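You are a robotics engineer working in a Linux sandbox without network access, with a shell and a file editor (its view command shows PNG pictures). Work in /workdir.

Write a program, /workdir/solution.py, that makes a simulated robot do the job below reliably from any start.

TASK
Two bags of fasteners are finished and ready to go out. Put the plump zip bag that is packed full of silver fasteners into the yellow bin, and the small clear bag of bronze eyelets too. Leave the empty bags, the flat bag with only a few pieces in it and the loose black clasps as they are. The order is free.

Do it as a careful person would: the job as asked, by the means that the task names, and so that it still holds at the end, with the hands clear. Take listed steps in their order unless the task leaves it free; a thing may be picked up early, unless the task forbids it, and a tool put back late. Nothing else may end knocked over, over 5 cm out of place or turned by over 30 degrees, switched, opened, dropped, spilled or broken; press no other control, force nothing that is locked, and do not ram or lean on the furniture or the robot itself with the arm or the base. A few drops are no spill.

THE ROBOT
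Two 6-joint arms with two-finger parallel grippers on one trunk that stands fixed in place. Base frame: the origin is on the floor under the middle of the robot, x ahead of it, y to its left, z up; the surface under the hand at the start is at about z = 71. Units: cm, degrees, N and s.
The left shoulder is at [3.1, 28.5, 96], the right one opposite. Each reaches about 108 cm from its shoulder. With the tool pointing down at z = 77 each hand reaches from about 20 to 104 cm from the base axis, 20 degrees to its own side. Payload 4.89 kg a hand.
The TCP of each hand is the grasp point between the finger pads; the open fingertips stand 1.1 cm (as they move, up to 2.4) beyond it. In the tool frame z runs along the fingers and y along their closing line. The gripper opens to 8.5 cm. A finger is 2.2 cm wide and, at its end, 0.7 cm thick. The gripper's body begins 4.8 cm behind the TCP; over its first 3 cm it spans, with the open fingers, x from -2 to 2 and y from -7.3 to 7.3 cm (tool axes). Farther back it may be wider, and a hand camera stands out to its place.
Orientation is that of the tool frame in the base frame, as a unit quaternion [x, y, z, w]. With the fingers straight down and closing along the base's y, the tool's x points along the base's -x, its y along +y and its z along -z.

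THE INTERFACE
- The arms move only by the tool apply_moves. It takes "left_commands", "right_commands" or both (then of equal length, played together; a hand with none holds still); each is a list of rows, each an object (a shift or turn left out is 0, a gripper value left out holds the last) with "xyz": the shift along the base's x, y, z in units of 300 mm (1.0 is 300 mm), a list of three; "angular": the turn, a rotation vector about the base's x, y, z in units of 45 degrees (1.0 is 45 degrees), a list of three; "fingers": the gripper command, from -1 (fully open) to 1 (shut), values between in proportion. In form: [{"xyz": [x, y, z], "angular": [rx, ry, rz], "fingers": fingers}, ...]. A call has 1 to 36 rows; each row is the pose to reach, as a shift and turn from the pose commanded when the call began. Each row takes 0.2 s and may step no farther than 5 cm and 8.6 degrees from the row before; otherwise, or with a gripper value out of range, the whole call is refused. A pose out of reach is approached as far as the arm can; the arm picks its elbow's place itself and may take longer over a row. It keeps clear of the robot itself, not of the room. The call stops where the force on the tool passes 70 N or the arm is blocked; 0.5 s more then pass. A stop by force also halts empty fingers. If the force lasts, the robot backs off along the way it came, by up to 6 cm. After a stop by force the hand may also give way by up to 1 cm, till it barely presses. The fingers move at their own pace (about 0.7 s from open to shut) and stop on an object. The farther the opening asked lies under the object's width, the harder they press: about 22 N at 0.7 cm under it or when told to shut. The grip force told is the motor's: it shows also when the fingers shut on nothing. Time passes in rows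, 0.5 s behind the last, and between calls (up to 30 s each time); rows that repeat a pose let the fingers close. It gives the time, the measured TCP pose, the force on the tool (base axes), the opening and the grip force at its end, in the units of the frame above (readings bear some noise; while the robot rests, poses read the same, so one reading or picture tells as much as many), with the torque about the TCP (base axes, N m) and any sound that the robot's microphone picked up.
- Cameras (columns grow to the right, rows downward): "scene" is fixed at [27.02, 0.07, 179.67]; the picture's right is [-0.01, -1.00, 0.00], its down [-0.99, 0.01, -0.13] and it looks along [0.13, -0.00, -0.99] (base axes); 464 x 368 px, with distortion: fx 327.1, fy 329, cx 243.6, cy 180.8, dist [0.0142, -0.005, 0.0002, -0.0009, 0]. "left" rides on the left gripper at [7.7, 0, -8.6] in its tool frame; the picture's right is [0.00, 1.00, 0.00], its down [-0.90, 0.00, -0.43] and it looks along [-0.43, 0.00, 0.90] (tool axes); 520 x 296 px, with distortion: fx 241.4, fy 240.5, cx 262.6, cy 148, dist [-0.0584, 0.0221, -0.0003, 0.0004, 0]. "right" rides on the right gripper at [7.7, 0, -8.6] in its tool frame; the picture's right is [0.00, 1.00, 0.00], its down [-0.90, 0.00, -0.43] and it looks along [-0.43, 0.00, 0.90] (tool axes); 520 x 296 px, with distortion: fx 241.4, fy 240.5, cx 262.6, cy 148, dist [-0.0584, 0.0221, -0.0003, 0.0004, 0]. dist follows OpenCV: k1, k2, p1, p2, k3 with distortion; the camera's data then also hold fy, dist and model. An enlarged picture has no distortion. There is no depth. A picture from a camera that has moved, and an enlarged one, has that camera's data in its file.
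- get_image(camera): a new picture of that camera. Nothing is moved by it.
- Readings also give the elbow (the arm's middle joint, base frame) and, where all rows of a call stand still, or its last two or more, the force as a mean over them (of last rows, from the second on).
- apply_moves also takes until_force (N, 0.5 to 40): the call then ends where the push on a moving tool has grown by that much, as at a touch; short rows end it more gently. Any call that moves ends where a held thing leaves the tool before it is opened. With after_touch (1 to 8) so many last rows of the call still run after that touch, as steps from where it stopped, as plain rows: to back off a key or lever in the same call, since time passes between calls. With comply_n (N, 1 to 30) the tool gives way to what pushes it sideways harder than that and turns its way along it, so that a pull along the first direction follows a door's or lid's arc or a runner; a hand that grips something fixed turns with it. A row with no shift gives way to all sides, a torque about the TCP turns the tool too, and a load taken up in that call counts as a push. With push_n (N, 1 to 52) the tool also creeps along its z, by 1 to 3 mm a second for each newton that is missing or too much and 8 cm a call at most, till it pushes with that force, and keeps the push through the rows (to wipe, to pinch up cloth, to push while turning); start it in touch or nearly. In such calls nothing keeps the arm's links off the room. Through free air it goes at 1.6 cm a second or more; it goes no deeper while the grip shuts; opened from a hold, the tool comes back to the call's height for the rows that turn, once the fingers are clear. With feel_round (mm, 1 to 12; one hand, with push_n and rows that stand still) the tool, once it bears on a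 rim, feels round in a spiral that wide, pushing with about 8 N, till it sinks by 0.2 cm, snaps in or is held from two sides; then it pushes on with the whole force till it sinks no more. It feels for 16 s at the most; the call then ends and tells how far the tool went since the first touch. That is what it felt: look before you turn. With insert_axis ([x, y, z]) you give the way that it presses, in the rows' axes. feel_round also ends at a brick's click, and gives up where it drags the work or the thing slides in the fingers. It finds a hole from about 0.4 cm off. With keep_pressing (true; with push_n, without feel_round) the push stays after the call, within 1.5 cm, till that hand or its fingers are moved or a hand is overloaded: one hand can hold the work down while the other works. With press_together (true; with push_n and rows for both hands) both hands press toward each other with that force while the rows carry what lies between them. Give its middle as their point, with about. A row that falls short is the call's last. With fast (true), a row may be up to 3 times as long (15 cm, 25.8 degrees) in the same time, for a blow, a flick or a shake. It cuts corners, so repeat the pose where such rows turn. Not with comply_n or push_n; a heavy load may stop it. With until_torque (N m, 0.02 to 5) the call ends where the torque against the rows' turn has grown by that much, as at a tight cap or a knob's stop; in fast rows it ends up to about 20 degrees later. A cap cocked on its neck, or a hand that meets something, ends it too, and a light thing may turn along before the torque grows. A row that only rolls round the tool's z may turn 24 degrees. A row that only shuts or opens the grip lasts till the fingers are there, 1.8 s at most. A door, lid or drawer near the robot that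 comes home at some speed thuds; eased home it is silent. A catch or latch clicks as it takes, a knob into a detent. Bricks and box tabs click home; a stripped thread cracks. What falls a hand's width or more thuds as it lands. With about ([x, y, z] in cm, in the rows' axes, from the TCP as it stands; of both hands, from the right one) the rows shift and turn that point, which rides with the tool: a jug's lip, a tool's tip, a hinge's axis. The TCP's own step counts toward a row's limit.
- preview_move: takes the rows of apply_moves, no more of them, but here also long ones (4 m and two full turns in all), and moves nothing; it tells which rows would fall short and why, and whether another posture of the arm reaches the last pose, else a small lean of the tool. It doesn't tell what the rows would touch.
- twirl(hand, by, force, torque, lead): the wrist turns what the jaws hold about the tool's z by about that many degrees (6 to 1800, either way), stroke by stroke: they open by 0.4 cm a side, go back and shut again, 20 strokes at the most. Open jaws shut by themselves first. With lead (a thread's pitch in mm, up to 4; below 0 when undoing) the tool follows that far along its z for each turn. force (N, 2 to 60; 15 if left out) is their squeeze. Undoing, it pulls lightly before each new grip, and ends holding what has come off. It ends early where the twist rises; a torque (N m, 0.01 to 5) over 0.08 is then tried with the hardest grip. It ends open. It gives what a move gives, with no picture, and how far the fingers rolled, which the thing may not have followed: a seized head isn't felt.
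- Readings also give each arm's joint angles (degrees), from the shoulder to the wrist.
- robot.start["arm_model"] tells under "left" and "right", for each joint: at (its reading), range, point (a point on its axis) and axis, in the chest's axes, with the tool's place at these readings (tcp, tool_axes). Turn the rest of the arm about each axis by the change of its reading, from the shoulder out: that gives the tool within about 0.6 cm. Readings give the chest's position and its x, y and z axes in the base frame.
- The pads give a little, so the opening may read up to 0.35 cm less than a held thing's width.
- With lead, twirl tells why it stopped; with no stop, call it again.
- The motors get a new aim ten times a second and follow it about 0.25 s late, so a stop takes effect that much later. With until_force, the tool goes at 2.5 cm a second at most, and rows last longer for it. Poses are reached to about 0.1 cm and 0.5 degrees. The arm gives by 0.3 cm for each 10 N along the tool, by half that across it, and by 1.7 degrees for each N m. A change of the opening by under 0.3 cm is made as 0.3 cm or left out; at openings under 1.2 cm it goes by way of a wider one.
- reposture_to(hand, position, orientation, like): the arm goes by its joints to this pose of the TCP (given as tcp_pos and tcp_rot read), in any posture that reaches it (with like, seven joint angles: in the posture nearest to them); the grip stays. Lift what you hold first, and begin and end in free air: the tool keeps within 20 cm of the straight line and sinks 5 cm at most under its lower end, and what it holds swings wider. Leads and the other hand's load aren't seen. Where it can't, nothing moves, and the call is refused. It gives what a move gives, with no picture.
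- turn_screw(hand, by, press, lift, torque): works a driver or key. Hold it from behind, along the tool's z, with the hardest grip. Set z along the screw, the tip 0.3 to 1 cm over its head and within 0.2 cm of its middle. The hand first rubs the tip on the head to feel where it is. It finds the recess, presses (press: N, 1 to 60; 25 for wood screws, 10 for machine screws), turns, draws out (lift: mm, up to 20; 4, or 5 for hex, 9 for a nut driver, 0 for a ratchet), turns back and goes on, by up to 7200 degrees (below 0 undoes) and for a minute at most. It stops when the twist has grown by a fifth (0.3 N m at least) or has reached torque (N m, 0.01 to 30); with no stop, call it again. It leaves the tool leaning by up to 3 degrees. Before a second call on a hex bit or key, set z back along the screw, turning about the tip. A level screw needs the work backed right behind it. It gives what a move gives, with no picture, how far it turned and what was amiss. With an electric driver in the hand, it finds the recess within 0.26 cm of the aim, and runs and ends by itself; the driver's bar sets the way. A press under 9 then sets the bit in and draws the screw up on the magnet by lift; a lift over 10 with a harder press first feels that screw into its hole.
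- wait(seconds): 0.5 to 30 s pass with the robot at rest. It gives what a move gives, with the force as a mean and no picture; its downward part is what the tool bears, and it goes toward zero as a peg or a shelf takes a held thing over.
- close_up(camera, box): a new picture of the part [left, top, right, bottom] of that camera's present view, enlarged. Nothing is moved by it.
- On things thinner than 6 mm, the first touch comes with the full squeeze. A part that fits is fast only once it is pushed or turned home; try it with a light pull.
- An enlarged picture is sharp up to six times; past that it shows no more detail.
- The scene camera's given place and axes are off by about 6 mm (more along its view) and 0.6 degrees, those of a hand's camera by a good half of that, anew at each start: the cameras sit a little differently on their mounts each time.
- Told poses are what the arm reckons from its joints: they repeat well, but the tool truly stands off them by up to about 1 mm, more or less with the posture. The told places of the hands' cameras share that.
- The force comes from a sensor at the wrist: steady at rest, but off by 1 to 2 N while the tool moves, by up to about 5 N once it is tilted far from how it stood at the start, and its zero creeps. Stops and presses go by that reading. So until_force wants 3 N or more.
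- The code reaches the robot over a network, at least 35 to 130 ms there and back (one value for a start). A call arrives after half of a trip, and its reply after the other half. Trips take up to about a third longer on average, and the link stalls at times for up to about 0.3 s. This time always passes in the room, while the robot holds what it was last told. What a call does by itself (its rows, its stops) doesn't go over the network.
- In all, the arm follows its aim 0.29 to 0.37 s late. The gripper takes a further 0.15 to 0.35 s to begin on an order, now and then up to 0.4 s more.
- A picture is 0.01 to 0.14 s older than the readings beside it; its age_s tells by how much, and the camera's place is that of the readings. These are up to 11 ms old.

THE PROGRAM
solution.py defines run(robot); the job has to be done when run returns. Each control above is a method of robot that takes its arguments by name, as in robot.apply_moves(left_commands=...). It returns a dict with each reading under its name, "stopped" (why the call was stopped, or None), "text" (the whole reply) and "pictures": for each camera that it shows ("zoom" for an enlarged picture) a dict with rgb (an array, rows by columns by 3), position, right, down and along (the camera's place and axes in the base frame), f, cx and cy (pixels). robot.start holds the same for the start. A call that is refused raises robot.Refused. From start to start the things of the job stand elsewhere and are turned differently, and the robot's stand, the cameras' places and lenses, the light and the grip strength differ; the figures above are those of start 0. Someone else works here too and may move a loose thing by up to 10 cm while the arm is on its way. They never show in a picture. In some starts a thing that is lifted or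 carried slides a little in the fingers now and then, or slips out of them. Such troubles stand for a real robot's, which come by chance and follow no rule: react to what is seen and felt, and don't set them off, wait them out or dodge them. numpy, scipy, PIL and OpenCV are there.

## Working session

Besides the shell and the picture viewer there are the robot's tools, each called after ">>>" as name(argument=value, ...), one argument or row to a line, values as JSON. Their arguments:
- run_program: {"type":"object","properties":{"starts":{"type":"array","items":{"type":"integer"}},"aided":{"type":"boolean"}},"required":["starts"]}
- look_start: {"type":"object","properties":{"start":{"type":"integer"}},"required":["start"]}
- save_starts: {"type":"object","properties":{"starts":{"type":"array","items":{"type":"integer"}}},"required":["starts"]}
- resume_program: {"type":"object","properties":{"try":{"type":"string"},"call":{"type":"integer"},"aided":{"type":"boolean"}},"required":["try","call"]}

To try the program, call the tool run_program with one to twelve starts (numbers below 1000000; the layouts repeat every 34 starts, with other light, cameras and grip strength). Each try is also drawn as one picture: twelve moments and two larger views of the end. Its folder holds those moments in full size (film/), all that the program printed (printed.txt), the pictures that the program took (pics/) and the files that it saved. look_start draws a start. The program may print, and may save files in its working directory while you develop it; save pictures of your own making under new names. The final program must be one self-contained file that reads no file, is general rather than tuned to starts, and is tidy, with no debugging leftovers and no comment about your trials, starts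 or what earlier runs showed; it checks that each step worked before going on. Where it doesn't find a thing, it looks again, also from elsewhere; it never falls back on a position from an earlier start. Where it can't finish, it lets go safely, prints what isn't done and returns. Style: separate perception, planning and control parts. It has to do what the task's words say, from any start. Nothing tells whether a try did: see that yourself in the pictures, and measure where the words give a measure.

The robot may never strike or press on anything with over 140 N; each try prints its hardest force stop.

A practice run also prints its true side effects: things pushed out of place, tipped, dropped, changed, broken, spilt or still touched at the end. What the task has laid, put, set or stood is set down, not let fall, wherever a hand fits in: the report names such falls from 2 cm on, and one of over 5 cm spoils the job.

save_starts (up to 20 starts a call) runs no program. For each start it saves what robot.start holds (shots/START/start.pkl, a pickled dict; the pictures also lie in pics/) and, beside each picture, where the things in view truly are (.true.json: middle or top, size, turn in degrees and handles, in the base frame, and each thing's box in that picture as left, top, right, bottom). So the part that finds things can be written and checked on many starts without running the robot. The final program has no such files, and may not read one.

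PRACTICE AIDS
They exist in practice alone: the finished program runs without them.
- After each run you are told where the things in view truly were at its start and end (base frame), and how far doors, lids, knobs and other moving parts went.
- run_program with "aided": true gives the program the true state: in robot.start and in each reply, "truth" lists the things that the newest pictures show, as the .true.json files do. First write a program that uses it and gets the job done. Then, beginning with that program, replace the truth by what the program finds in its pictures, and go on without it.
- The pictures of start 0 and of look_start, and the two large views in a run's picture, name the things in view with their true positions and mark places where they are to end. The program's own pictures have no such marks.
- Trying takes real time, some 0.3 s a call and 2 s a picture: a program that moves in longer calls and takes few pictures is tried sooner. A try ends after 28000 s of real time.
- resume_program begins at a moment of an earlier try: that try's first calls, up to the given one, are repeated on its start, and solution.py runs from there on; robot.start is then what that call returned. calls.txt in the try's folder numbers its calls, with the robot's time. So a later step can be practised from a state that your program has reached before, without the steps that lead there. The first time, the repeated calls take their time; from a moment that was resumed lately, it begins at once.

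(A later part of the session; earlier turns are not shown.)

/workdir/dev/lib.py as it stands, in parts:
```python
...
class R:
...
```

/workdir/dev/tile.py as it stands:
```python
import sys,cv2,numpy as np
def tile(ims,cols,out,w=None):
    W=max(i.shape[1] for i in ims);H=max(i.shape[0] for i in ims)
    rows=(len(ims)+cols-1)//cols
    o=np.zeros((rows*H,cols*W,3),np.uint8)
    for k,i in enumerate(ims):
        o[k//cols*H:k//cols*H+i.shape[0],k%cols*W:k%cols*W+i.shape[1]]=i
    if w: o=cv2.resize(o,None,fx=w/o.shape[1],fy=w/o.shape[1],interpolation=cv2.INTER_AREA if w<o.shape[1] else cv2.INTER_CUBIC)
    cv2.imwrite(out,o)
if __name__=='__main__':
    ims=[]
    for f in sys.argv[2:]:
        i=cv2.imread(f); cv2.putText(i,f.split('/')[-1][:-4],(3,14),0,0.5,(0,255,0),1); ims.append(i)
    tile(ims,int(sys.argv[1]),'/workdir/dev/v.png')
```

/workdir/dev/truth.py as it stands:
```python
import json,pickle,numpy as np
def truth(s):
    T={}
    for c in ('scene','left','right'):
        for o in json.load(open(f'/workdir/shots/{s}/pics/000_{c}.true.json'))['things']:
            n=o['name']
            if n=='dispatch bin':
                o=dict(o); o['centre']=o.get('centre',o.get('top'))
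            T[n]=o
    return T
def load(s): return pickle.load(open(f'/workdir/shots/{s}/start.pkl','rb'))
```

```bash
cd /workdir/dev; python3 - <<'E'
from truth import *
import cv2
from scipy import ndimage as ni
def chroma(rgb):
    l=np.log(cv2.GaussianBlur(rgb.astype(np.float32),(0,0),1.5)+2); return l[...,0]-l[...,1],l[...,1]-l[...,2],l.mean(2)
for cam in ('scene','left','right'):
    out=[]
    for s in range(40):
        a,b,l=chroma(load(s)['pictures'][cam]['rgb'])
        ok=(l>np.log(35))&(l<np.log(235))
        n=ok&(abs(a)<.3)&(abs(b-0.05)<.3)&(l>np.log(70))
        na,nb=np.median(a[n]),np.median(b[n])
        w=ok&(a-na>.3)&(b-nb>.25)&(b-nb<1.1)
        out.append([na,nb,np.median(a[w])-na,np.median(b[w])-nb,np.exp(np.median(l[w])),n.mean()])
    out=np.array(out); print(cam); print(np.round(np.percentile(out,[0,10,50,90,100],axis=0),2))
E
cat > plotc.py <<'E'
import pickle,cv2,numpy as np
from tile import tile
ims=[]
for s in (1,3,5,31):
    S=pickle.load(open(f'../runs/008_start{s}/shots.pkl','rb'))
    for t in ('look0','look1'):
        for p in [p for p in S if p['tag']==t][:1]: ims.append(p['rgb'][:,:,::-1])
    ims.append([p for p in S if p['tag']=='look1'][1]['rgb'][:,:,::-1])
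tile(ims,3,'v.png',1400)
E
python3 plotc.py
```

```text
scene
[[-4.000e-02 -1.000e-02  3.500e-01  3.800e-01  4.930e+01  2.900e-01]
 [ 0.000e+00  3.000e-02  3.900e-01  4.700e-01  5.572e+01  3.300e-01]
 [ 4.000e-02  6.000e-02  4.200e-01  5.500e-01  6.418e+01  3.900e-01]
 [ 7.000e-02  1.000e-01  4.400e-01  6.000e-01  7.648e+01  4.600e-01]
 [ 2.200e-01  1.900e-01  4.500e-01  6.500e-01  9.107e+01  5.400e-01]]
left
[[-6.000e-02 -7.000e-02  3.800e-01  4.600e-01  4.552e+01  1.200e-01]
 [-1.000e-02 -3.000e-02  4.100e-01  5.600e-01  5.250e+01  1.800e-01]
 [ 3.000e-02  2.000e-02  4.400e-01  6.500e-01  6.205e+01  2.500e-01]
 [ 8.000e-02  8.000e-02  4.600e-01  7.200e-01  7.292e+01  3.400e-01]
 [ 1.000e-01  1.700e-01  4.700e-01  7.700e-01  7.638e+01  3.600e-01]]
right
[[-1.000e-02  1.000e-02  3.500e-01  3.800e-01  5.106e+01  1.500e-01]
 [ 2.000e-02  4.000e-02  3.700e-01  4.300e-01  5.830e+01  2.700e-01]
 [ 5.000e-02  9.000e-02  4.000e-01  5.100e-01  6.637e+01  3.500e-01]
 [ 1.100e-01  1.400e-01  4.200e-01  6.100e-01  7.489e+01  4.300e-01]
 [ 1.700e-01  2.000e-01  4.300e-01  6.400e-01  8.773e+01  5.500e-01]]
```

View /workdir/dev/v.png

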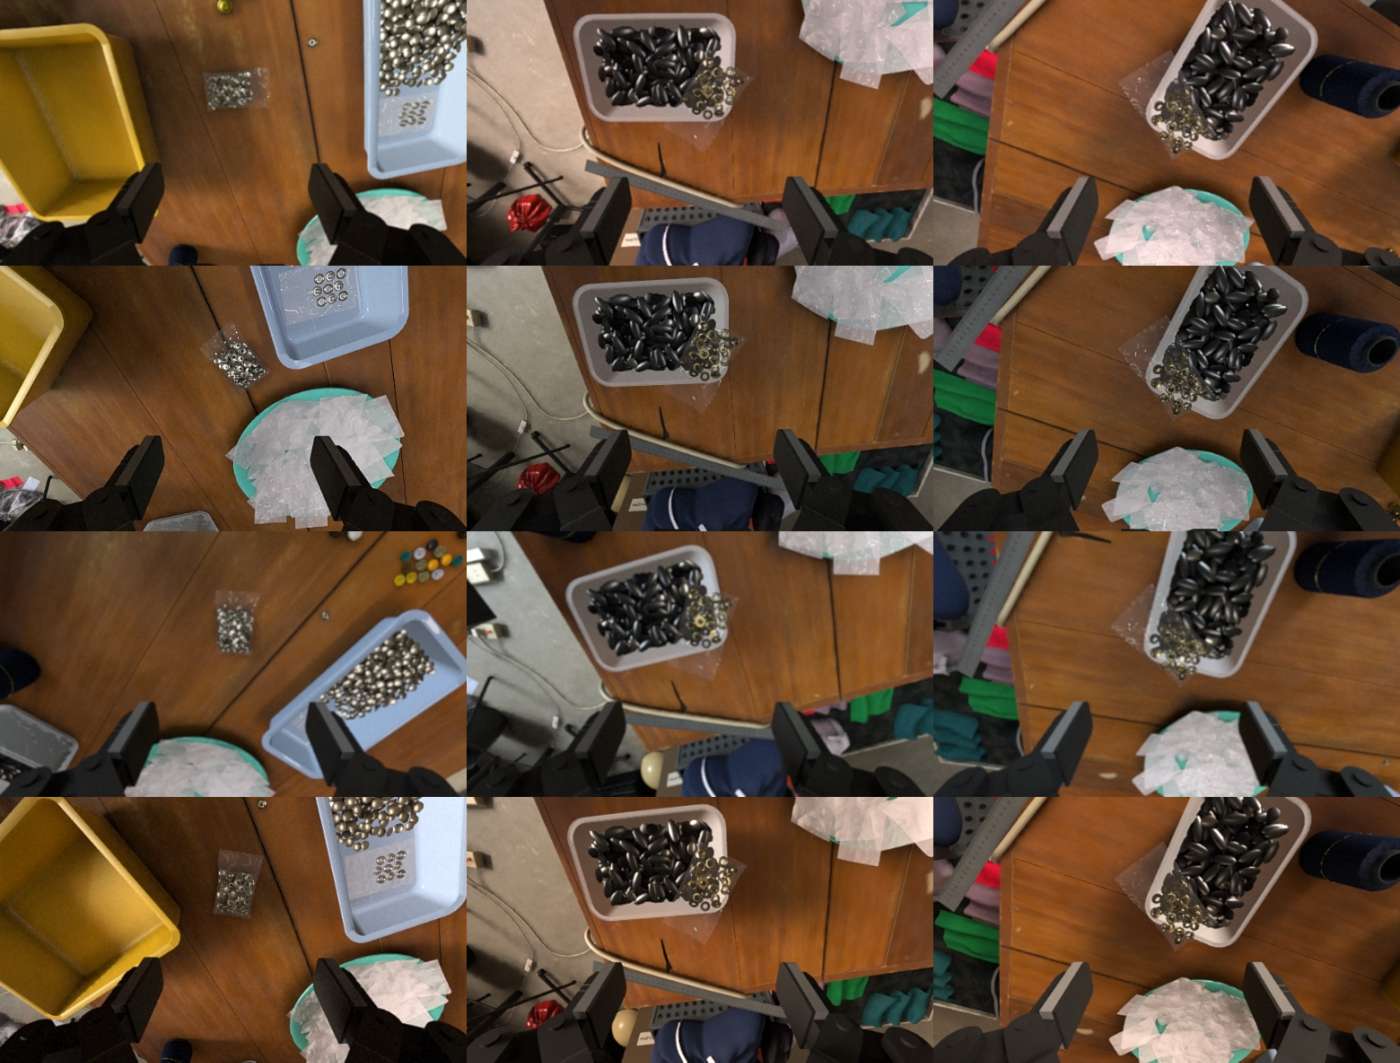

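```bash
cd /workdir/dev; cat > per0.py <<'E'
import numpy as np, cv2, pickle
def logc(rgb,s=0):
    f=rgb.astype(np.float32)
    if s: f=cv2.GaussianBlur(f,(0,0),s)
    l=np.log(f+3); return l[...,0]-l[...,1],l[...,1]-l[...,2],l[...,1]
def cast(rgb):
    a,b,l=logc(rgb,1.5); ok=(l>np.log(30))&(rgb.max(2)<245)
    wood=ok&(a>.3)&(a<.8)&(b>.3)&(b<1.1)
    na=np.median(a[wood])-.41
    n=ok&(abs(a-na)<.07)&(abs(b-.05)<.3)&(l>np.log(60))
    return na,np.median(b[n])
def project(p,P):
    d=P-p['position']; z=d@p['along']; x=d@p['right']/z; y=d@p['down']/z
    r2=x*x+y*y
    k1,k2,p1,p2,k3=p.get('dist',np.zeros(5))
    g=1+r2*(k1+r2*(k2+r2*k3))
    u=p['cx']+p['f']*(x*g+2*p1*x*y+p2*(r2+2*x*x)); v=p['cy']+p.get('fy',p['f'])*(y*g+p1*(r2+2*y*y)+2*p2*x*y)
    h,w=p['rgb'].shape[:2]
    return u,v,(z>1)&(r2<2.2)&(u>=0)&(u<=w-1)&(v>=0)&(v<=h-1)
def top(pics,lo,hi,z,res):
    X,Y=np.meshgrid(np.arange(lo[0],hi[0],1/res),np.arange(lo[1],hi[1],1/res),indexing='ij')
    P=np.stack([X,Y,np.full_like(X,z)],-1)
    out=np.zeros(X.shape+(3,),np.uint8); seen=np.zeros(X.shape,bool)
    for p in pics:
        u,v,ok=project(p,P)
        im=cv2.remap(p['rgb'],u.astype(np.float32),v.astype(np.float32),cv2.INTER_LINEAR)
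        out[ok]=im[ok]; seen|=ok
    return out,seen
G=lambda x,s:cv2.GaussianBlur(x.astype(np.float32),(0,0),s)
def feats(rgb,c,res):
    a,b,l=logc(rgb,.1*res); a-=c[0]; b-=c[1]
    wood=(a>.3)&(b>.25)&(b<1.1); l=l-np.median(l[wood]) if wood.sum()>100 else l-np.median(l)
    return a,b,l
def T(p,n):
    for o in p['truth']:
        if o['name']==n and 'centre' in o: return o
E
cat > plotf.py <<'E'
from per0 import *
from truth import *
from tile import tile
rows=[]
for s in (3,31,5,9):
    S=pickle.load(open(f'../runs/008_start{s}/shots.pkl','rb')); c=cast(S[0]['rgb']); tiles=[p for p in S if p['tag']=='tile']
    t=truth(s); e=np.array(t['bronze eyelet bag']['centre']); R=np.array([[1,0],[0,1]]) if s!=5 else np.array([[.707,.707],[-.707,.707]])
    ims=[]
    for P in (t['filled snap bag']['centre'],e,list(e[:2]+R@[-33.9,53.9])+[71.3]):
        P=np.array(P); rgb,seen=top([S[0]]+tiles,P[:2]-9,P[:2]+9,P[2],8)
        a,b,l=feats(rgb,c,8)
        y=b-1.5*a
        tex=G(abs(l-G(l,4)),5)
        cm=lambda x,lo,hi:cv2.applyColorMap(np.clip((x-lo)/(hi-lo)*255,0,255).astype(np.uint8),cv2.COLORMAP_JET)
        ims+=[rgb[...,::-1],cm(y,-.2,.6),cm(tex,0,.4)]
    rows+=ims
tile(rows,9,'v.png',1500)
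E
python3 plotf.py
```

```text
(no output)
```

View /workdir/dev/v.png

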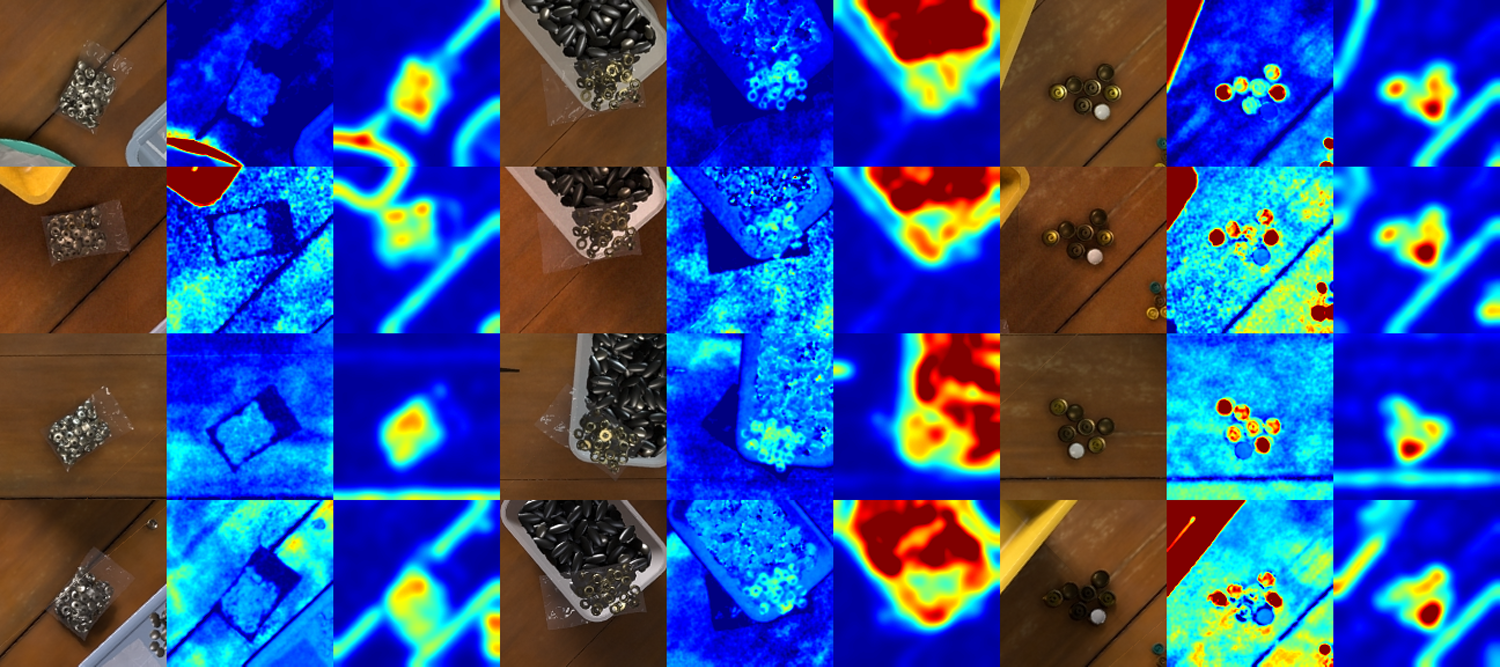

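```bash
cd /workdir; ls; ls dev runs | head -100; cat dev/lib.py; cat dev/per0.py; cat dev/truth.py; cat dev/tile.py
```

```text
dev
pics
runs
shots
solution.py
start0
dev:
exp1.py
exp2.py
lib.py
m0.png
m1.png
m2.png
m3.png
mk2.py
mont.py
per0.py
plotc.py
plotf.py
tile.py
truth.py
v.png

runs:
003_start2
004_start0
005_start0
006_start0
006_start1
007_start0
008_start1
008_start13
008_start24
008_start3
008_start31
008_start5
008_start6
008_start9
009_start0
010_start18
010_start2
010_start20
010_start24
010_start26
010_start27
010_start33
010_start7
011_start18
011_start2
011_start20
011_start24
011_start26
011_start27
011_start33
011_start7
import numpy as np, cv2, pickle
from scipy.spatial.transform import Rotation as Rot
DOWN=Rot.from_quat([0,1,0,0])
def down(yaw): return Rot.from_euler('z',yaw,degrees=True)*DOWN
class R:
    def __init__(s,robot):
        s.r=robot; s.st=robot.start; s.log=[]
        s.cmd={h:(np.array(s.st[h+'_tcp_pos'],float),Rot.from_quat(s.st[h+'_tcp_rot'])) for h in('left','right')}
    def go(s,h,p=None,rot=None,fing=None,step=4.5,hold=0,**kw):
        p0,r0=np.array(s.st[h+'_tcp_pos'],float),Rot.from_quat(s.st[h+'_tcp_rot'])
        p=p0 if p is None else np.array(p,float); rot=r0 if rot is None else rot
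        d=p-p0; rv=np.degrees((rot*r0.inv()).as_rotvec())
        n=max(1,int(np.ceil(max(np.linalg.norm(d)/step,np.linalg.norm(rv)/8))))
        rows=[dict(xyz=list(d*i/n/30),angular=list(rv*i/n/45)) for i in range(1,n+1)]
        rows+= [dict(rows[-1]) for _ in range(hold)]
        if fing is not None:
            for r in rows: r['fingers']=fing
        s.st=s.r.apply_moves(**{h+'_commands':rows},**kw)
        s.log.append(f"{h} {np.round(p,1)} -> {s.st[h+'_tcp_pos']} F{s.st[h+'_force']} gap {s.st[h+'_finger_gap']} {s.st[h+'_grip_force']} {str(s.st['stopped'])[:90]} "+" ".join(f"{o['name'][:6]}{o['centre']},{o.get('yaw')},{o.get('tilt')},{o.get('foot_top_z')}{'' if 'yaw' in o else o}" for o in s.st.get("truth",[]) if "centre" in o and o["name"] in ("filled snap bag","bronze eyelet bag"))+" ".join(l for l in s.st["text"].split("\n") if "sound" in l or "heard" in l)); open("log.txt","w").write("\n".join(s.log))
        return s.st
def project(pic,P):
    d=np.asarray(P,float)-pic['position']
    return np.array([pic['cx']+pic['f']*(d@pic['right'])/(d@pic['along']),pic['cy']+pic.get('fy',pic['f'])*(d@pic['down'])/(d@pic['along'])])
def thing(st,name):
    t=st['truth']
    if isinstance(t,dict): t=t.get('things',t)
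    for o in t:
        if o['name']==name and 'centre' in o: return o
import numpy as np, cv2, pickle
def logc(rgb,s=0):
    f=rgb.astype(np.float32)
    if s: f=cv2.GaussianBlur(f,(0,0),s)
    l=np.log(f+3); return l[...,0]-l[...,1],l[...,1]-l[...,2],l[...,1]
def cast(rgb):
    a,b,l=logc(rgb,1.5); ok=(l>np.log(30))&(rgb.max(2)<245)
    wood=ok&(a>.3)&(a<.8)&(b>.3)&(b<1.1)
    na=np.median(a[wood])-.41
    n=ok&(abs(a-na)<.07)&(abs(b-.05)<.3)&(l>np.log(60))
    return na,np.median(b[n])
def project(p,P):
    d=P-p['position']; z=d@p['along']; x=d@p['right']/z; y=d@p['down']/z
    r2=x*x+y*y
    k1,k2,p1,p2,k3=p.get('dist',np.zeros(5))
    g=1+r2*(k1+r2*(k2+r2*k3))
    u=p['cx']+p['f']*(x*g+2*p1*x*y+p2*(r2+2*x*x)); v=p['cy']+p.get('fy',p['f'])*(y*g+p1*(r2+2*y*y)+2*p2*x*y)
    h,w=p['rgb'].shape[:2]
    return u,v,(z>1)&(r2<2.2)&(u>=0)&(u<=w-1)&(v>=0)&(v<=h-1)
def top(pics,lo,hi,z,res):
    X,Y=np.meshgrid(np.arange(lo[0],hi[0],1/res),np.arange(lo[1],hi[1],1/res),indexing='ij')
    P=np.stack([X,Y,np.full_like(X,z)],-1)
    out=np.zeros(X.shape+(3,),np.uint8); seen=np.zeros(X.shape,bool)
    for p in pics:
        u,v,ok=project(p,P)
        im=cv2.remap(p['rgb'],u.astype(np.float32),v.astype(np.float32),cv2.INTER_LINEAR)
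        out[ok]=im[ok]; seen|=ok
    return out,seen
G=lambda x,s:cv2.GaussianBlur(x.astype(np.float32),(0,0),s)
def feats(rgb,c,res):
    a,b,l=logc(rgb,.1*res); a-=c[0]; b-=c[1]
    wood=(a>.3)&(b>.25)&(b<1.1); l=l-np.median(l[wood]) if wood.sum()>100 else l-np.median(l)
    return a,b,l
def T(p,n):
    for o in p['truth']:
        if o['name']==n and 'centre' in o: return o
import json,pickle,numpy as np
def truth(s):
    T={}
    for c in ('scene','left','right'):
        for o in json.load(open(f'/workdir/shots/{s}/pics/000_{c}.true.json'))['things']:
            n=o['name']
            if n=='dispatch bin':
                o=dict(o); o['centre']=o.get('centre',o.get('top'))
            T[n]=o
    return T
def load(s): return pickle.load(open(f'/workdir/shots/{s}/start.pkl','rb'))
import sys,cv2,numpy as np
def tile(ims,cols,out,w=None):
    W=max(i.shape[1] for i in ims);H=max(i.shape[0] for i in ims)
    rows=(len(ims)+cols-1)//cols
    o=np.zeros((rows*H,cols*W,3),np.uint8)
    for k,i in enumerate(ims):
        o[k//cols*H:k//cols*H+i.shape[0],k%cols*W:k%cols*W+i.shape[1]]=i
    if w: o=cv2.resize(o,None,fx=w/o.shape[1],fy=w/o.shape[1],interpolation=cv2.INTER_AREA if w<o.shape[1] else cv2.INTER_CUBIC)
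    cv2.imwrite(out,o)
if __name__=='__main__':
    ims=[]
    for f in sys.argv[2:]:
        i=cv2.imread(f); cv2.putText(i,f.split('/')[-1][:-4],(3,14),0,0.5,(0,255,0),1); ims.append(i)
    tile(ims,int(sys.argv[1]),'/workdir/dev/v.png')
```

```bash
cd /workdir; cat dev/exp1.py; cat dev/exp2.py; cat dev/mk2.py
```

```text
def wrap(a): return (a+180)%360-180
def azim(h,p):
    b=np.array([6,42 if h=='left' else -42]); d=np.array(p[:2])-b
    return np.degrees(np.arctan2(d[1],d[0])+(1 if h=='left' else -1)*np.arcsin(13.5/np.linalg.norm(d)))
def run(robot):
    import json
    r=R(robot); yaw={'left':0,'right':0}; TR={}
    par=PAR[str(robot.start['left_tcp_pos'])]
    notes=[]
    def go(h,p,y,**k):
        y0=yaw[h]; p0=np.array(r.st[h+'_tcp_pos'])
        if abs(y-y0)>150: r.go(h,(p0+p)/2,down((y+y0)/2))
        yaw[h]=y; return r.go(h,p,down(y),**k)
    shots=[]
    def pic(c,tag,box=None):
        st=robot.get_image(camera=c) if box is None else robot.close_up(camera=c,box=box)
        p=dict(st['pictures'][c if box is None else 'zoom']); p['tag']=tag; p['truth']=st['truth']; p['cam']=c
        if c!='scene': p['tcp']=r.st[c+'_tcp_pos']; p['rot']=r.st[c+'_tcp_rot']; p['gap']=r.st[c+'_finger_gap']
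        shots.append(p); return st
    park={'left':[25,68,100],'right':[25,-68,100]}
    go('left',park['left'],0); go('right',park['right'],0)
    pic('scene','scene')
    for i in range(3):
        for j in range(3): pic('scene','tile',[int(464*i/3),int(368*j/3),int(464*(i+1)/3),int(368*(j+1)/3)])
    for k,name in enumerate(('filled snap bag','bronze eyelet bag')):
        st=robot.get_image(camera='scene')
        o=thing(st,name); c=np.array(o['centre']); oy=o['yaw']
        h='right' if np.hypot(c[0]-6,c[1]+42)<78 or k==1 else 'left'
        for att in range(3):
            az=azim(h,c)
            go(h,[c[0],c[1],c[2]+(20 if k==0 else 16)],az-60); pic(h,f'look{k}')
            st=go(h,[c[0],c[1],c[2]+14],az+60); st=pic(h,f'look{k}'); o=thing(st,name); c=np.array(o['centre'])
            a=np.radians(oy); ey=np.array([-np.sin(a),np.cos(a),0])
            g=c-ey*(1.1 if k==0 else 1.5)
            y=az+wrap(oy+90+par[k]-az)
            if abs(y-az)>90: y=az+wrap(y+180-az)
            g[2]=73.0 if k==0 else par[2]
            go(h,g+[0,0,8],y,fing=-0.7); pic(h,f'pre{k}')
            go(h,g,y,step=0.5,until_force=4)
            st=pic(h,f'low{k}'); c2=np.array(thing(st,name)['centre'])
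            if np.linalg.norm(c2-c)<1.2: break
            notes.append(f'MOVED {name} {c} {c2}'); c=c2; go(h,g+[0,0,12],y)
        p=np.array(r.st[h+'_tcp_pos']); zt=p[2]
        if k==0: p[2]=max(p[2],73.5)
        st=go(h,p,y,fing=1,hold=5); gap=st[h+'_finger_gap']
        st=go(h,[g[0],g[1],89],y,step=2); st=pic(h,f'held{k}')
        notes.append(f"{name[:6]} par {par} z {zt} gap {gap} {r.st[h+'_finger_gap']} F {r.st[h+'_force']} lifted {thing(st,name)['centre']} {r.st['stopped']}")
        b=[t for t in st['truth'] if t['name']=='dispatch bin'][0]; bc=np.array(b.get('top',b.get('centre')))
        a=np.radians(b['yaw']); ey=np.array([-np.sin(a),np.cos(a),0])
        p=bc+ey*(3.2 if k==0 else -3.2); az=azim(h,p); y=az+wrap(b['yaw']-az)
        if abs(y-az)>90: y=az+wrap(y+180-az)
        p[2]=89; st=go(h,p,y)
        if st['stopped']: notes.append('carry: '+st['text'].split('clock')[0]+str(st['stopped']))
        st=pic(h,f'over{k}')
        b=[t for t in st['truth'] if t['name']=='dispatch bin'][0]; bc2=np.array(b.get('top',b.get('centre')))
        if np.linalg.norm((bc2-bc)[:2])>1: notes.append(f'BIN MOVED {bc} {bc2}'); p[:2]+=(bc2-bc)[:2]; go(h,p,y)
        p[2]=77; go(h,p,y,step=2)
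        p[2]=73; st=go(h,p,y,step=0.3,until_force=3)
        p=np.array(st[h+'_tcp_pos'])
        go(h,p,y,fing=-0.3,hold=3); notes.append(f'released at {p}')
        p[2]=92; go(h,p,y,step=3)
        st=pic(h,f'after{k}'); notes.append(str(thing(st,name)['centre']))
        go(h,park[h],0,fing=-1)
    pic('scene','end')
    pickle.dump(shots,open('shots.pkl','wb')); open('notes.txt','w').write('\n'.join(notes)+'\n')
def wrap(a): return (a+180)%360-180
def run(robot):
    r=R(robot); name='bronze eyelet bag'
    th,ph,u0,v0,z0=par=PAR[str(robot.start['left_tcp_pos'])]
    o=thing(robot.start,name); c=np.array(o['centre']); a=np.radians(o['yaw']+180)
    u=np.array([np.cos(a),np.sin(a),0]); v=np.array([-np.sin(a),np.cos(a),0])
    b=a+np.radians(ph); w=np.array([np.cos(b),np.sin(b),0]); ax=np.array([np.sin(b),-np.cos(b),0])
    yaw=wrap(np.degrees(b)+90)
    rot=Rot.from_rotvec(ax*np.radians(th))*down(yaw)
    tz=rot.apply([0,0,1])
    tip=c+u*u0+v*v0; tip[2]=z0; g=tip-2.43*tz
    r.go('left',[25,68,100])
    r.go('right',g+[0,0,12],rot,fing=-0.9)
    c2=np.array(thing(robot.get_image(camera='right'),name)['centre'])
    r.go('right',g+[0,0,4],rot,step=2)
    st=r.go('right',g,rot,step=0.5); f0=st['right_force']
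    st=robot.get_image(camera='right'); o1=thing(st,name)
    st=r.go('right',g,rot,fing=1); f1=st['right_force']; gap=st['right_finger_gap']
    robot.get_image(camera='right')
    r.go('right',g+[0,0,9],rot,step=1)
    st=robot.get_image(camera='right'); gap2=r.st['right_finger_gap']
    tub=thing(st,'clasp tub'); 
    r.go('right',g+[-8,12,9],down(yaw),step=2)
    st=robot.get_image(camera='right'); o2=thing(st,name)
    rel=np.round(Rot.from_quat(r.st['right_tcp_rot']).inv().apply(np.array(o2['centre'])-r.st['right_tcp_pos']),1)
    open('notes.txt','w').write(f"{par} woke {'yaw' not in o1} dc {np.round(np.array(o1['centre'])-c,1)} F {f0} {f1} gap {gap} {gap2} {r.st['right_finger_gap']} rel {rel} tub {tub and np.round(np.array(tub['centre'])-c+[6.6,0.8,4.6],1)}\n")
from truth import *
import sys
P=eval(sys.argv[1])
PAR={str(load(s)['left_tcp_pos']):p for s,p in P.items()}
open('/workdir/solution.py','w').write(open('/workdir/dev/lib.py').read()+f'PAR={PAR}\n'+open('/workdir/dev/exp2.py').read())
```

View /workdir/start0/pics/000_scene.png

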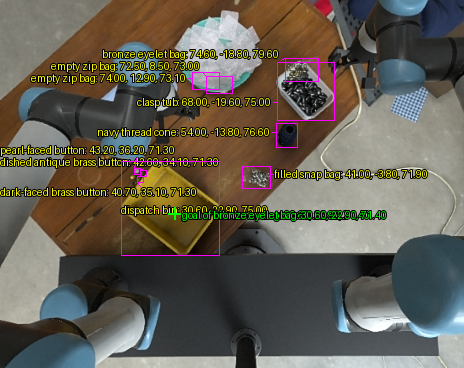

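```bash
cd /workdir/dev; cat > v1.py <<'E'
from per0 import *
from tile import tile
ims=[]
for s in (1,3,5,6,9,13,24,31):
    S=pickle.load(open(f'../runs/008_start{s}/shots.pkl','rb'))
    im,seen=top([p for p in S if p['tag'] in('scene','tile')],(0,-85),(115,75),72,4)
    im=im[::-1,::-1,::-1].copy(); cv2.putText(im,str(s),(5,20),0,.7,(0,255,0),2)
    ims.append(im)
tile(ims,3,'v.png')
E
python3 v1.py; python3 - <<'E'
import sys; sys.path.insert(0,'/workdir/dev')
from truth import *
for s in range(34):
    T=truth(s)
    f=lambda n:(np.round(T[n]['centre'][:2],0).tolist(),round(T[n].get('yaw',0))) if n in T else None
    print(s,'snap',f('filled snap bag'),'eye',f('bronze eyelet bag'),'bin',f('dispatch bin'),'cone',f('navy thread cone'))
print(truth(0).keys())
E
```

```text
0 snap ([41.0, -4.0], -19) eye ([75.0, -19.0], -170) bin ([31.0, 23.0], -37) cone ([54.0, -14.0], 135)
1 snap ([51.0, 27.0], -58) eye ([78.0, -15.0], -170) bin ([34.0, 13.0], 31) cone ([58.0, -10.0], 135)
2 snap ([62.0, 22.0], -113) eye ([75.0, -19.0], -170) bin ([20.0, 26.0], 26) cone ([54.0, -14.0], 135)
3 snap ([65.0, 20.0], 62) eye ([75.0, -19.0], -170) bin ([32.0, 16.0], -112) cone None
4 snap ([47.0, 22.0], 58) eye ([68.0, -19.0], -170) bin ([31.0, 9.0], -101) cone ([47.0, -14.0], 135)
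5 snap ([57.0, -22.0], 33) eye ([44.0, -66.0], 145) bin ([39.0, 7.0], -33) cone ([34.0, -48.0], 90)
6 snap ([50.0, 29.0], 49) eye ([71.0, -15.0], -170) bin ([40.0, 13.0], -132) cone ([50.0, -10.0], 135)
7 snap ([33.0, 11.0], 179) eye ([71.0, -15.0], -170) bin ([17.0, 29.0], 132) cone ([50.0, -10.0], 135)
8 snap ([50.0, -2.0], -130) eye ([75.0, -19.0], -170) bin ([31.0, 23.0], -128) cone ([54.0, -14.0], 135)
9 snap ([64.0, 22.0], 51) eye ([78.0, -22.0], -170) bin ([35.0, 12.0], -40) cone ([58.0, -17.0], 135)
10 snap ([51.0, -11.0], -60) eye ([78.0, -22.0], -170) bin ([34.0, 26.0], 136) cone ([58.0, -17.0], 135)
11 snap ([53.0, -3.0], 114) eye ([78.0, -15.0], -170) bin ([32.0, 24.0], -146) cone ([58.0, -10.0], 135)
12 snap ([64.0, -8.0], 111) eye ([78.0, -22.0], -170) bin ([54.0, 13.0], 131) cone ([58.0, -17.0], 135)
13 snap ([62.0, 16.0], 1) eye ([75.0, -19.0], -170) bin ([32.0, 20.0], -116) cone ([54.0, -14.0], 135)
14 snap ([58.0, 24.0], 114) eye ([78.0, -15.0], -170) bin ([29.0, 20.0], 178) cone ([58.0, -10.0], 135)
15 snap ([55.0, 4.0], -145) eye ([75.0, -19.0], -170) bin ([42.0, 16.0], 129) cone ([54.0, -14.0], 135)
16 snap ([54.0, 26.0], -111) eye ([78.0, -15.0], -170) bin ([40.0, 4.0], 43) cone ([58.0, -10.0], 135)
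17 snap ([62.0, 29.0], -101) eye ([78.0, -15.0], -170) bin ([30.0, 27.0], -85) cone ([58.0, -10.0], 135)
18 snap ([47.0, 8.0], -154) eye ([75.0, -19.0], -170) bin ([20.0, 25.0], 32) cone ([54.0, -14.0], 135)
19 snap ([50.0, -2.0], 47) eye ([75.0, -19.0], -170) bin ([33.0, 18.0], 135) cone ([54.0, -14.0], 135)
20 snap ([58.0, 22.0], -100) eye ([75.0, -12.0], -170) bin ([21.0, 29.0], 46) cone ([54.0, -7.0], 135)
21 snap ([54.0, 10.0], 106) eye ([71.0, -15.0], -170) bin ([31.0, 17.0], 28) cone ([50.0, -10.0], 135)
22 snap ([60.0, 2.0], 60) eye ([78.0, -22.0], -170) bin ([30.0, 18.0], -86) cone ([58.0, -17.0], 135)
23 snap ([48.0, -5.0], -15) eye ([71.0, -22.0], -170) bin ([29.0, 13.0], -162) cone ([50.0, -17.0], 135)
24 snap ([43.0, -9.0], 178) eye ([71.0, -22.0], -170) bin ([32.0, 13.0], -40) cone None
25 snap ([46.0, -2.0], 126) eye ([75.0, -19.0], -170) bin ([26.0, 19.0], 0) cone ([54.0, -14.0], 135)
26 snap ([45.0, -8.0], 174) eye ([78.0, -22.0], -170) bin ([32.0, 10.0], -70) cone None
27 snap ([59.0, 1.0], 90) eye ([75.0, -19.0], -170) bin ([40.0, 13.0], 68) cone None
28 snap ([63.0, 13.0], 139) eye ([78.0, -22.0], -170) bin ([31.0, 20.0], -143) cone ([58.0, -17.0], 135)
29 snap ([67.0, -1.0], -120) eye ([82.0, -19.0], -170) bin ([54.0, 16.0], 153) cone ([61.0, -14.0], 135)
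30 snap ([51.0, 20.0], 120) eye ([78.0, -22.0], -170) bin ([32.0, 14.0], -134) cone ([58.0, -17.0], 135)
31 snap ([57.0, 19.0], 12) eye ([78.0, -22.0], -170) bin ([38.0, 9.0], 144) cone ([58.0, -17.0], 135)
32 snap ([53.0, 27.0], -40) eye ([71.0, -15.0], -170) bin ([35.0, 14.0], 21) cone None
33 snap ([54.0, 6.0], -166) eye ([71.0, -15.0], -170) bin ([27.0, 18.0], 177) cone ([50.0, -10.0], 135)
dict_keys(['filled snap bag', 'dispatch bin', 'bronze eyelet bag', 'clasp tub', 'navy thread cone', 'stray snap socket', 'dished antique brass button', 'empty zip bag', 'pearl-faced button', 'dark-faced brass button', 'snap tray', 'snap stud', 'part-filled zip bag', 'snap socket'])
```

View /workdir/dev/v.png

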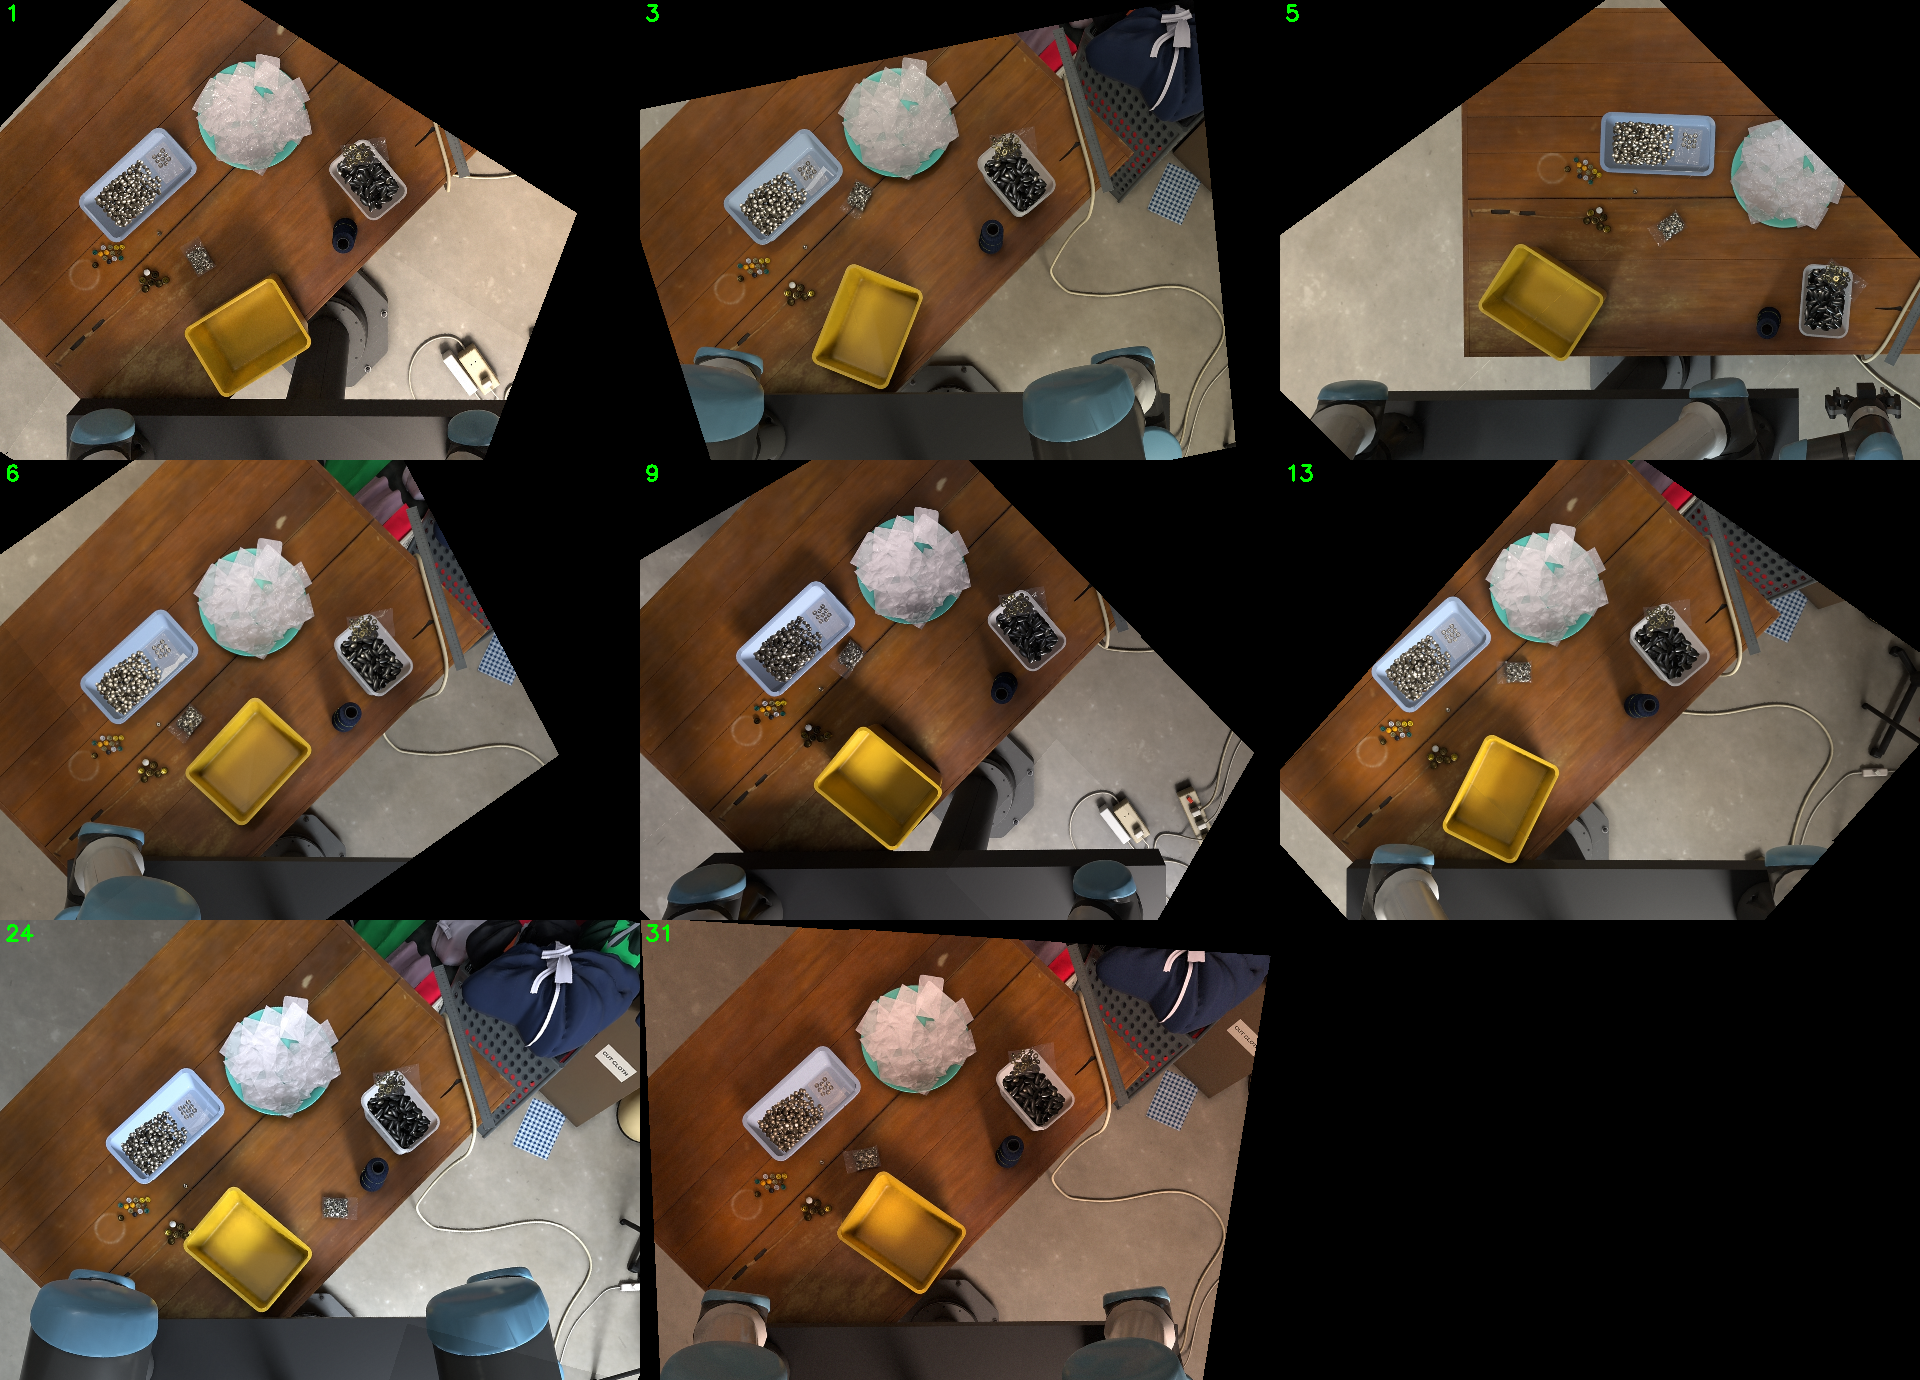

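```bash
cd /workdir/dev; cat > v2.py <<'E'
from per0 import *
from tile import tile
ims=[]
for s in (1,5,9,24,31):
    S=pickle.load(open(f'../runs/008_start{s}/shots.pkl','rb'))
    for tag in ('look0','low0','held0','over0'):
        p=[p for p in S if p['tag']==tag][0]
        im=p['rgb'][...,::-1].copy(); cv2.putText(im,f'{s} {tag}',(5,20),0,.6,(0,255,0),1); ims.append(im)
tile(ims,4,'v.png',1900)
p=[p for p in S if p['tag']=='tile'][0]; q=[p for p in S if p['tag']=='scene'][0]
print({k:(v if k not in('rgb','truth') else np.shape(v)) for k,v in p.items()})
print({k:(v if k not in('rgb','truth') else np.shape(v)) for k,v in q.items()})
E
python3 v2.py
```

```text
{'position': array([ 32.61,  -2.95, 177.  ]), 'right': array([-0.0628, -0.998 ,  0.    ]), 'down': array([-0.9872,  0.0621, -0.1472]), 'along': array([ 0.1469, -0.0092, -0.9891]), 'f': 1025.1, 'cx': 734.8, 'cy': 547.4, 'age_s': 0.073, 'rgb': (374, 464, 3), 'tag': 'tile', 'truth': (4,), 'cam': 'scene'}
{'position': array([ 32.61,  -2.95, 177.  ]), 'right': array([-0.0628, -0.998 ,  0.    ]), 'down': array([-0.9872,  0.0621, -0.1472]), 'along': array([ 0.1469, -0.0092, -0.9891]), 'f': 337.0, 'cx': 243.6, 'cy': 180.8, 'fy': 338.9, 'dist': array([ 0.0142, -0.005 ,  0.0002, -0.0009,  0.    ]), 'model': 'radial', 'age_s': 0.06, 'rgb': (368, 464, 3), 'tag': 'scene', 'truth': (4,), 'cam': 'scene'}
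```

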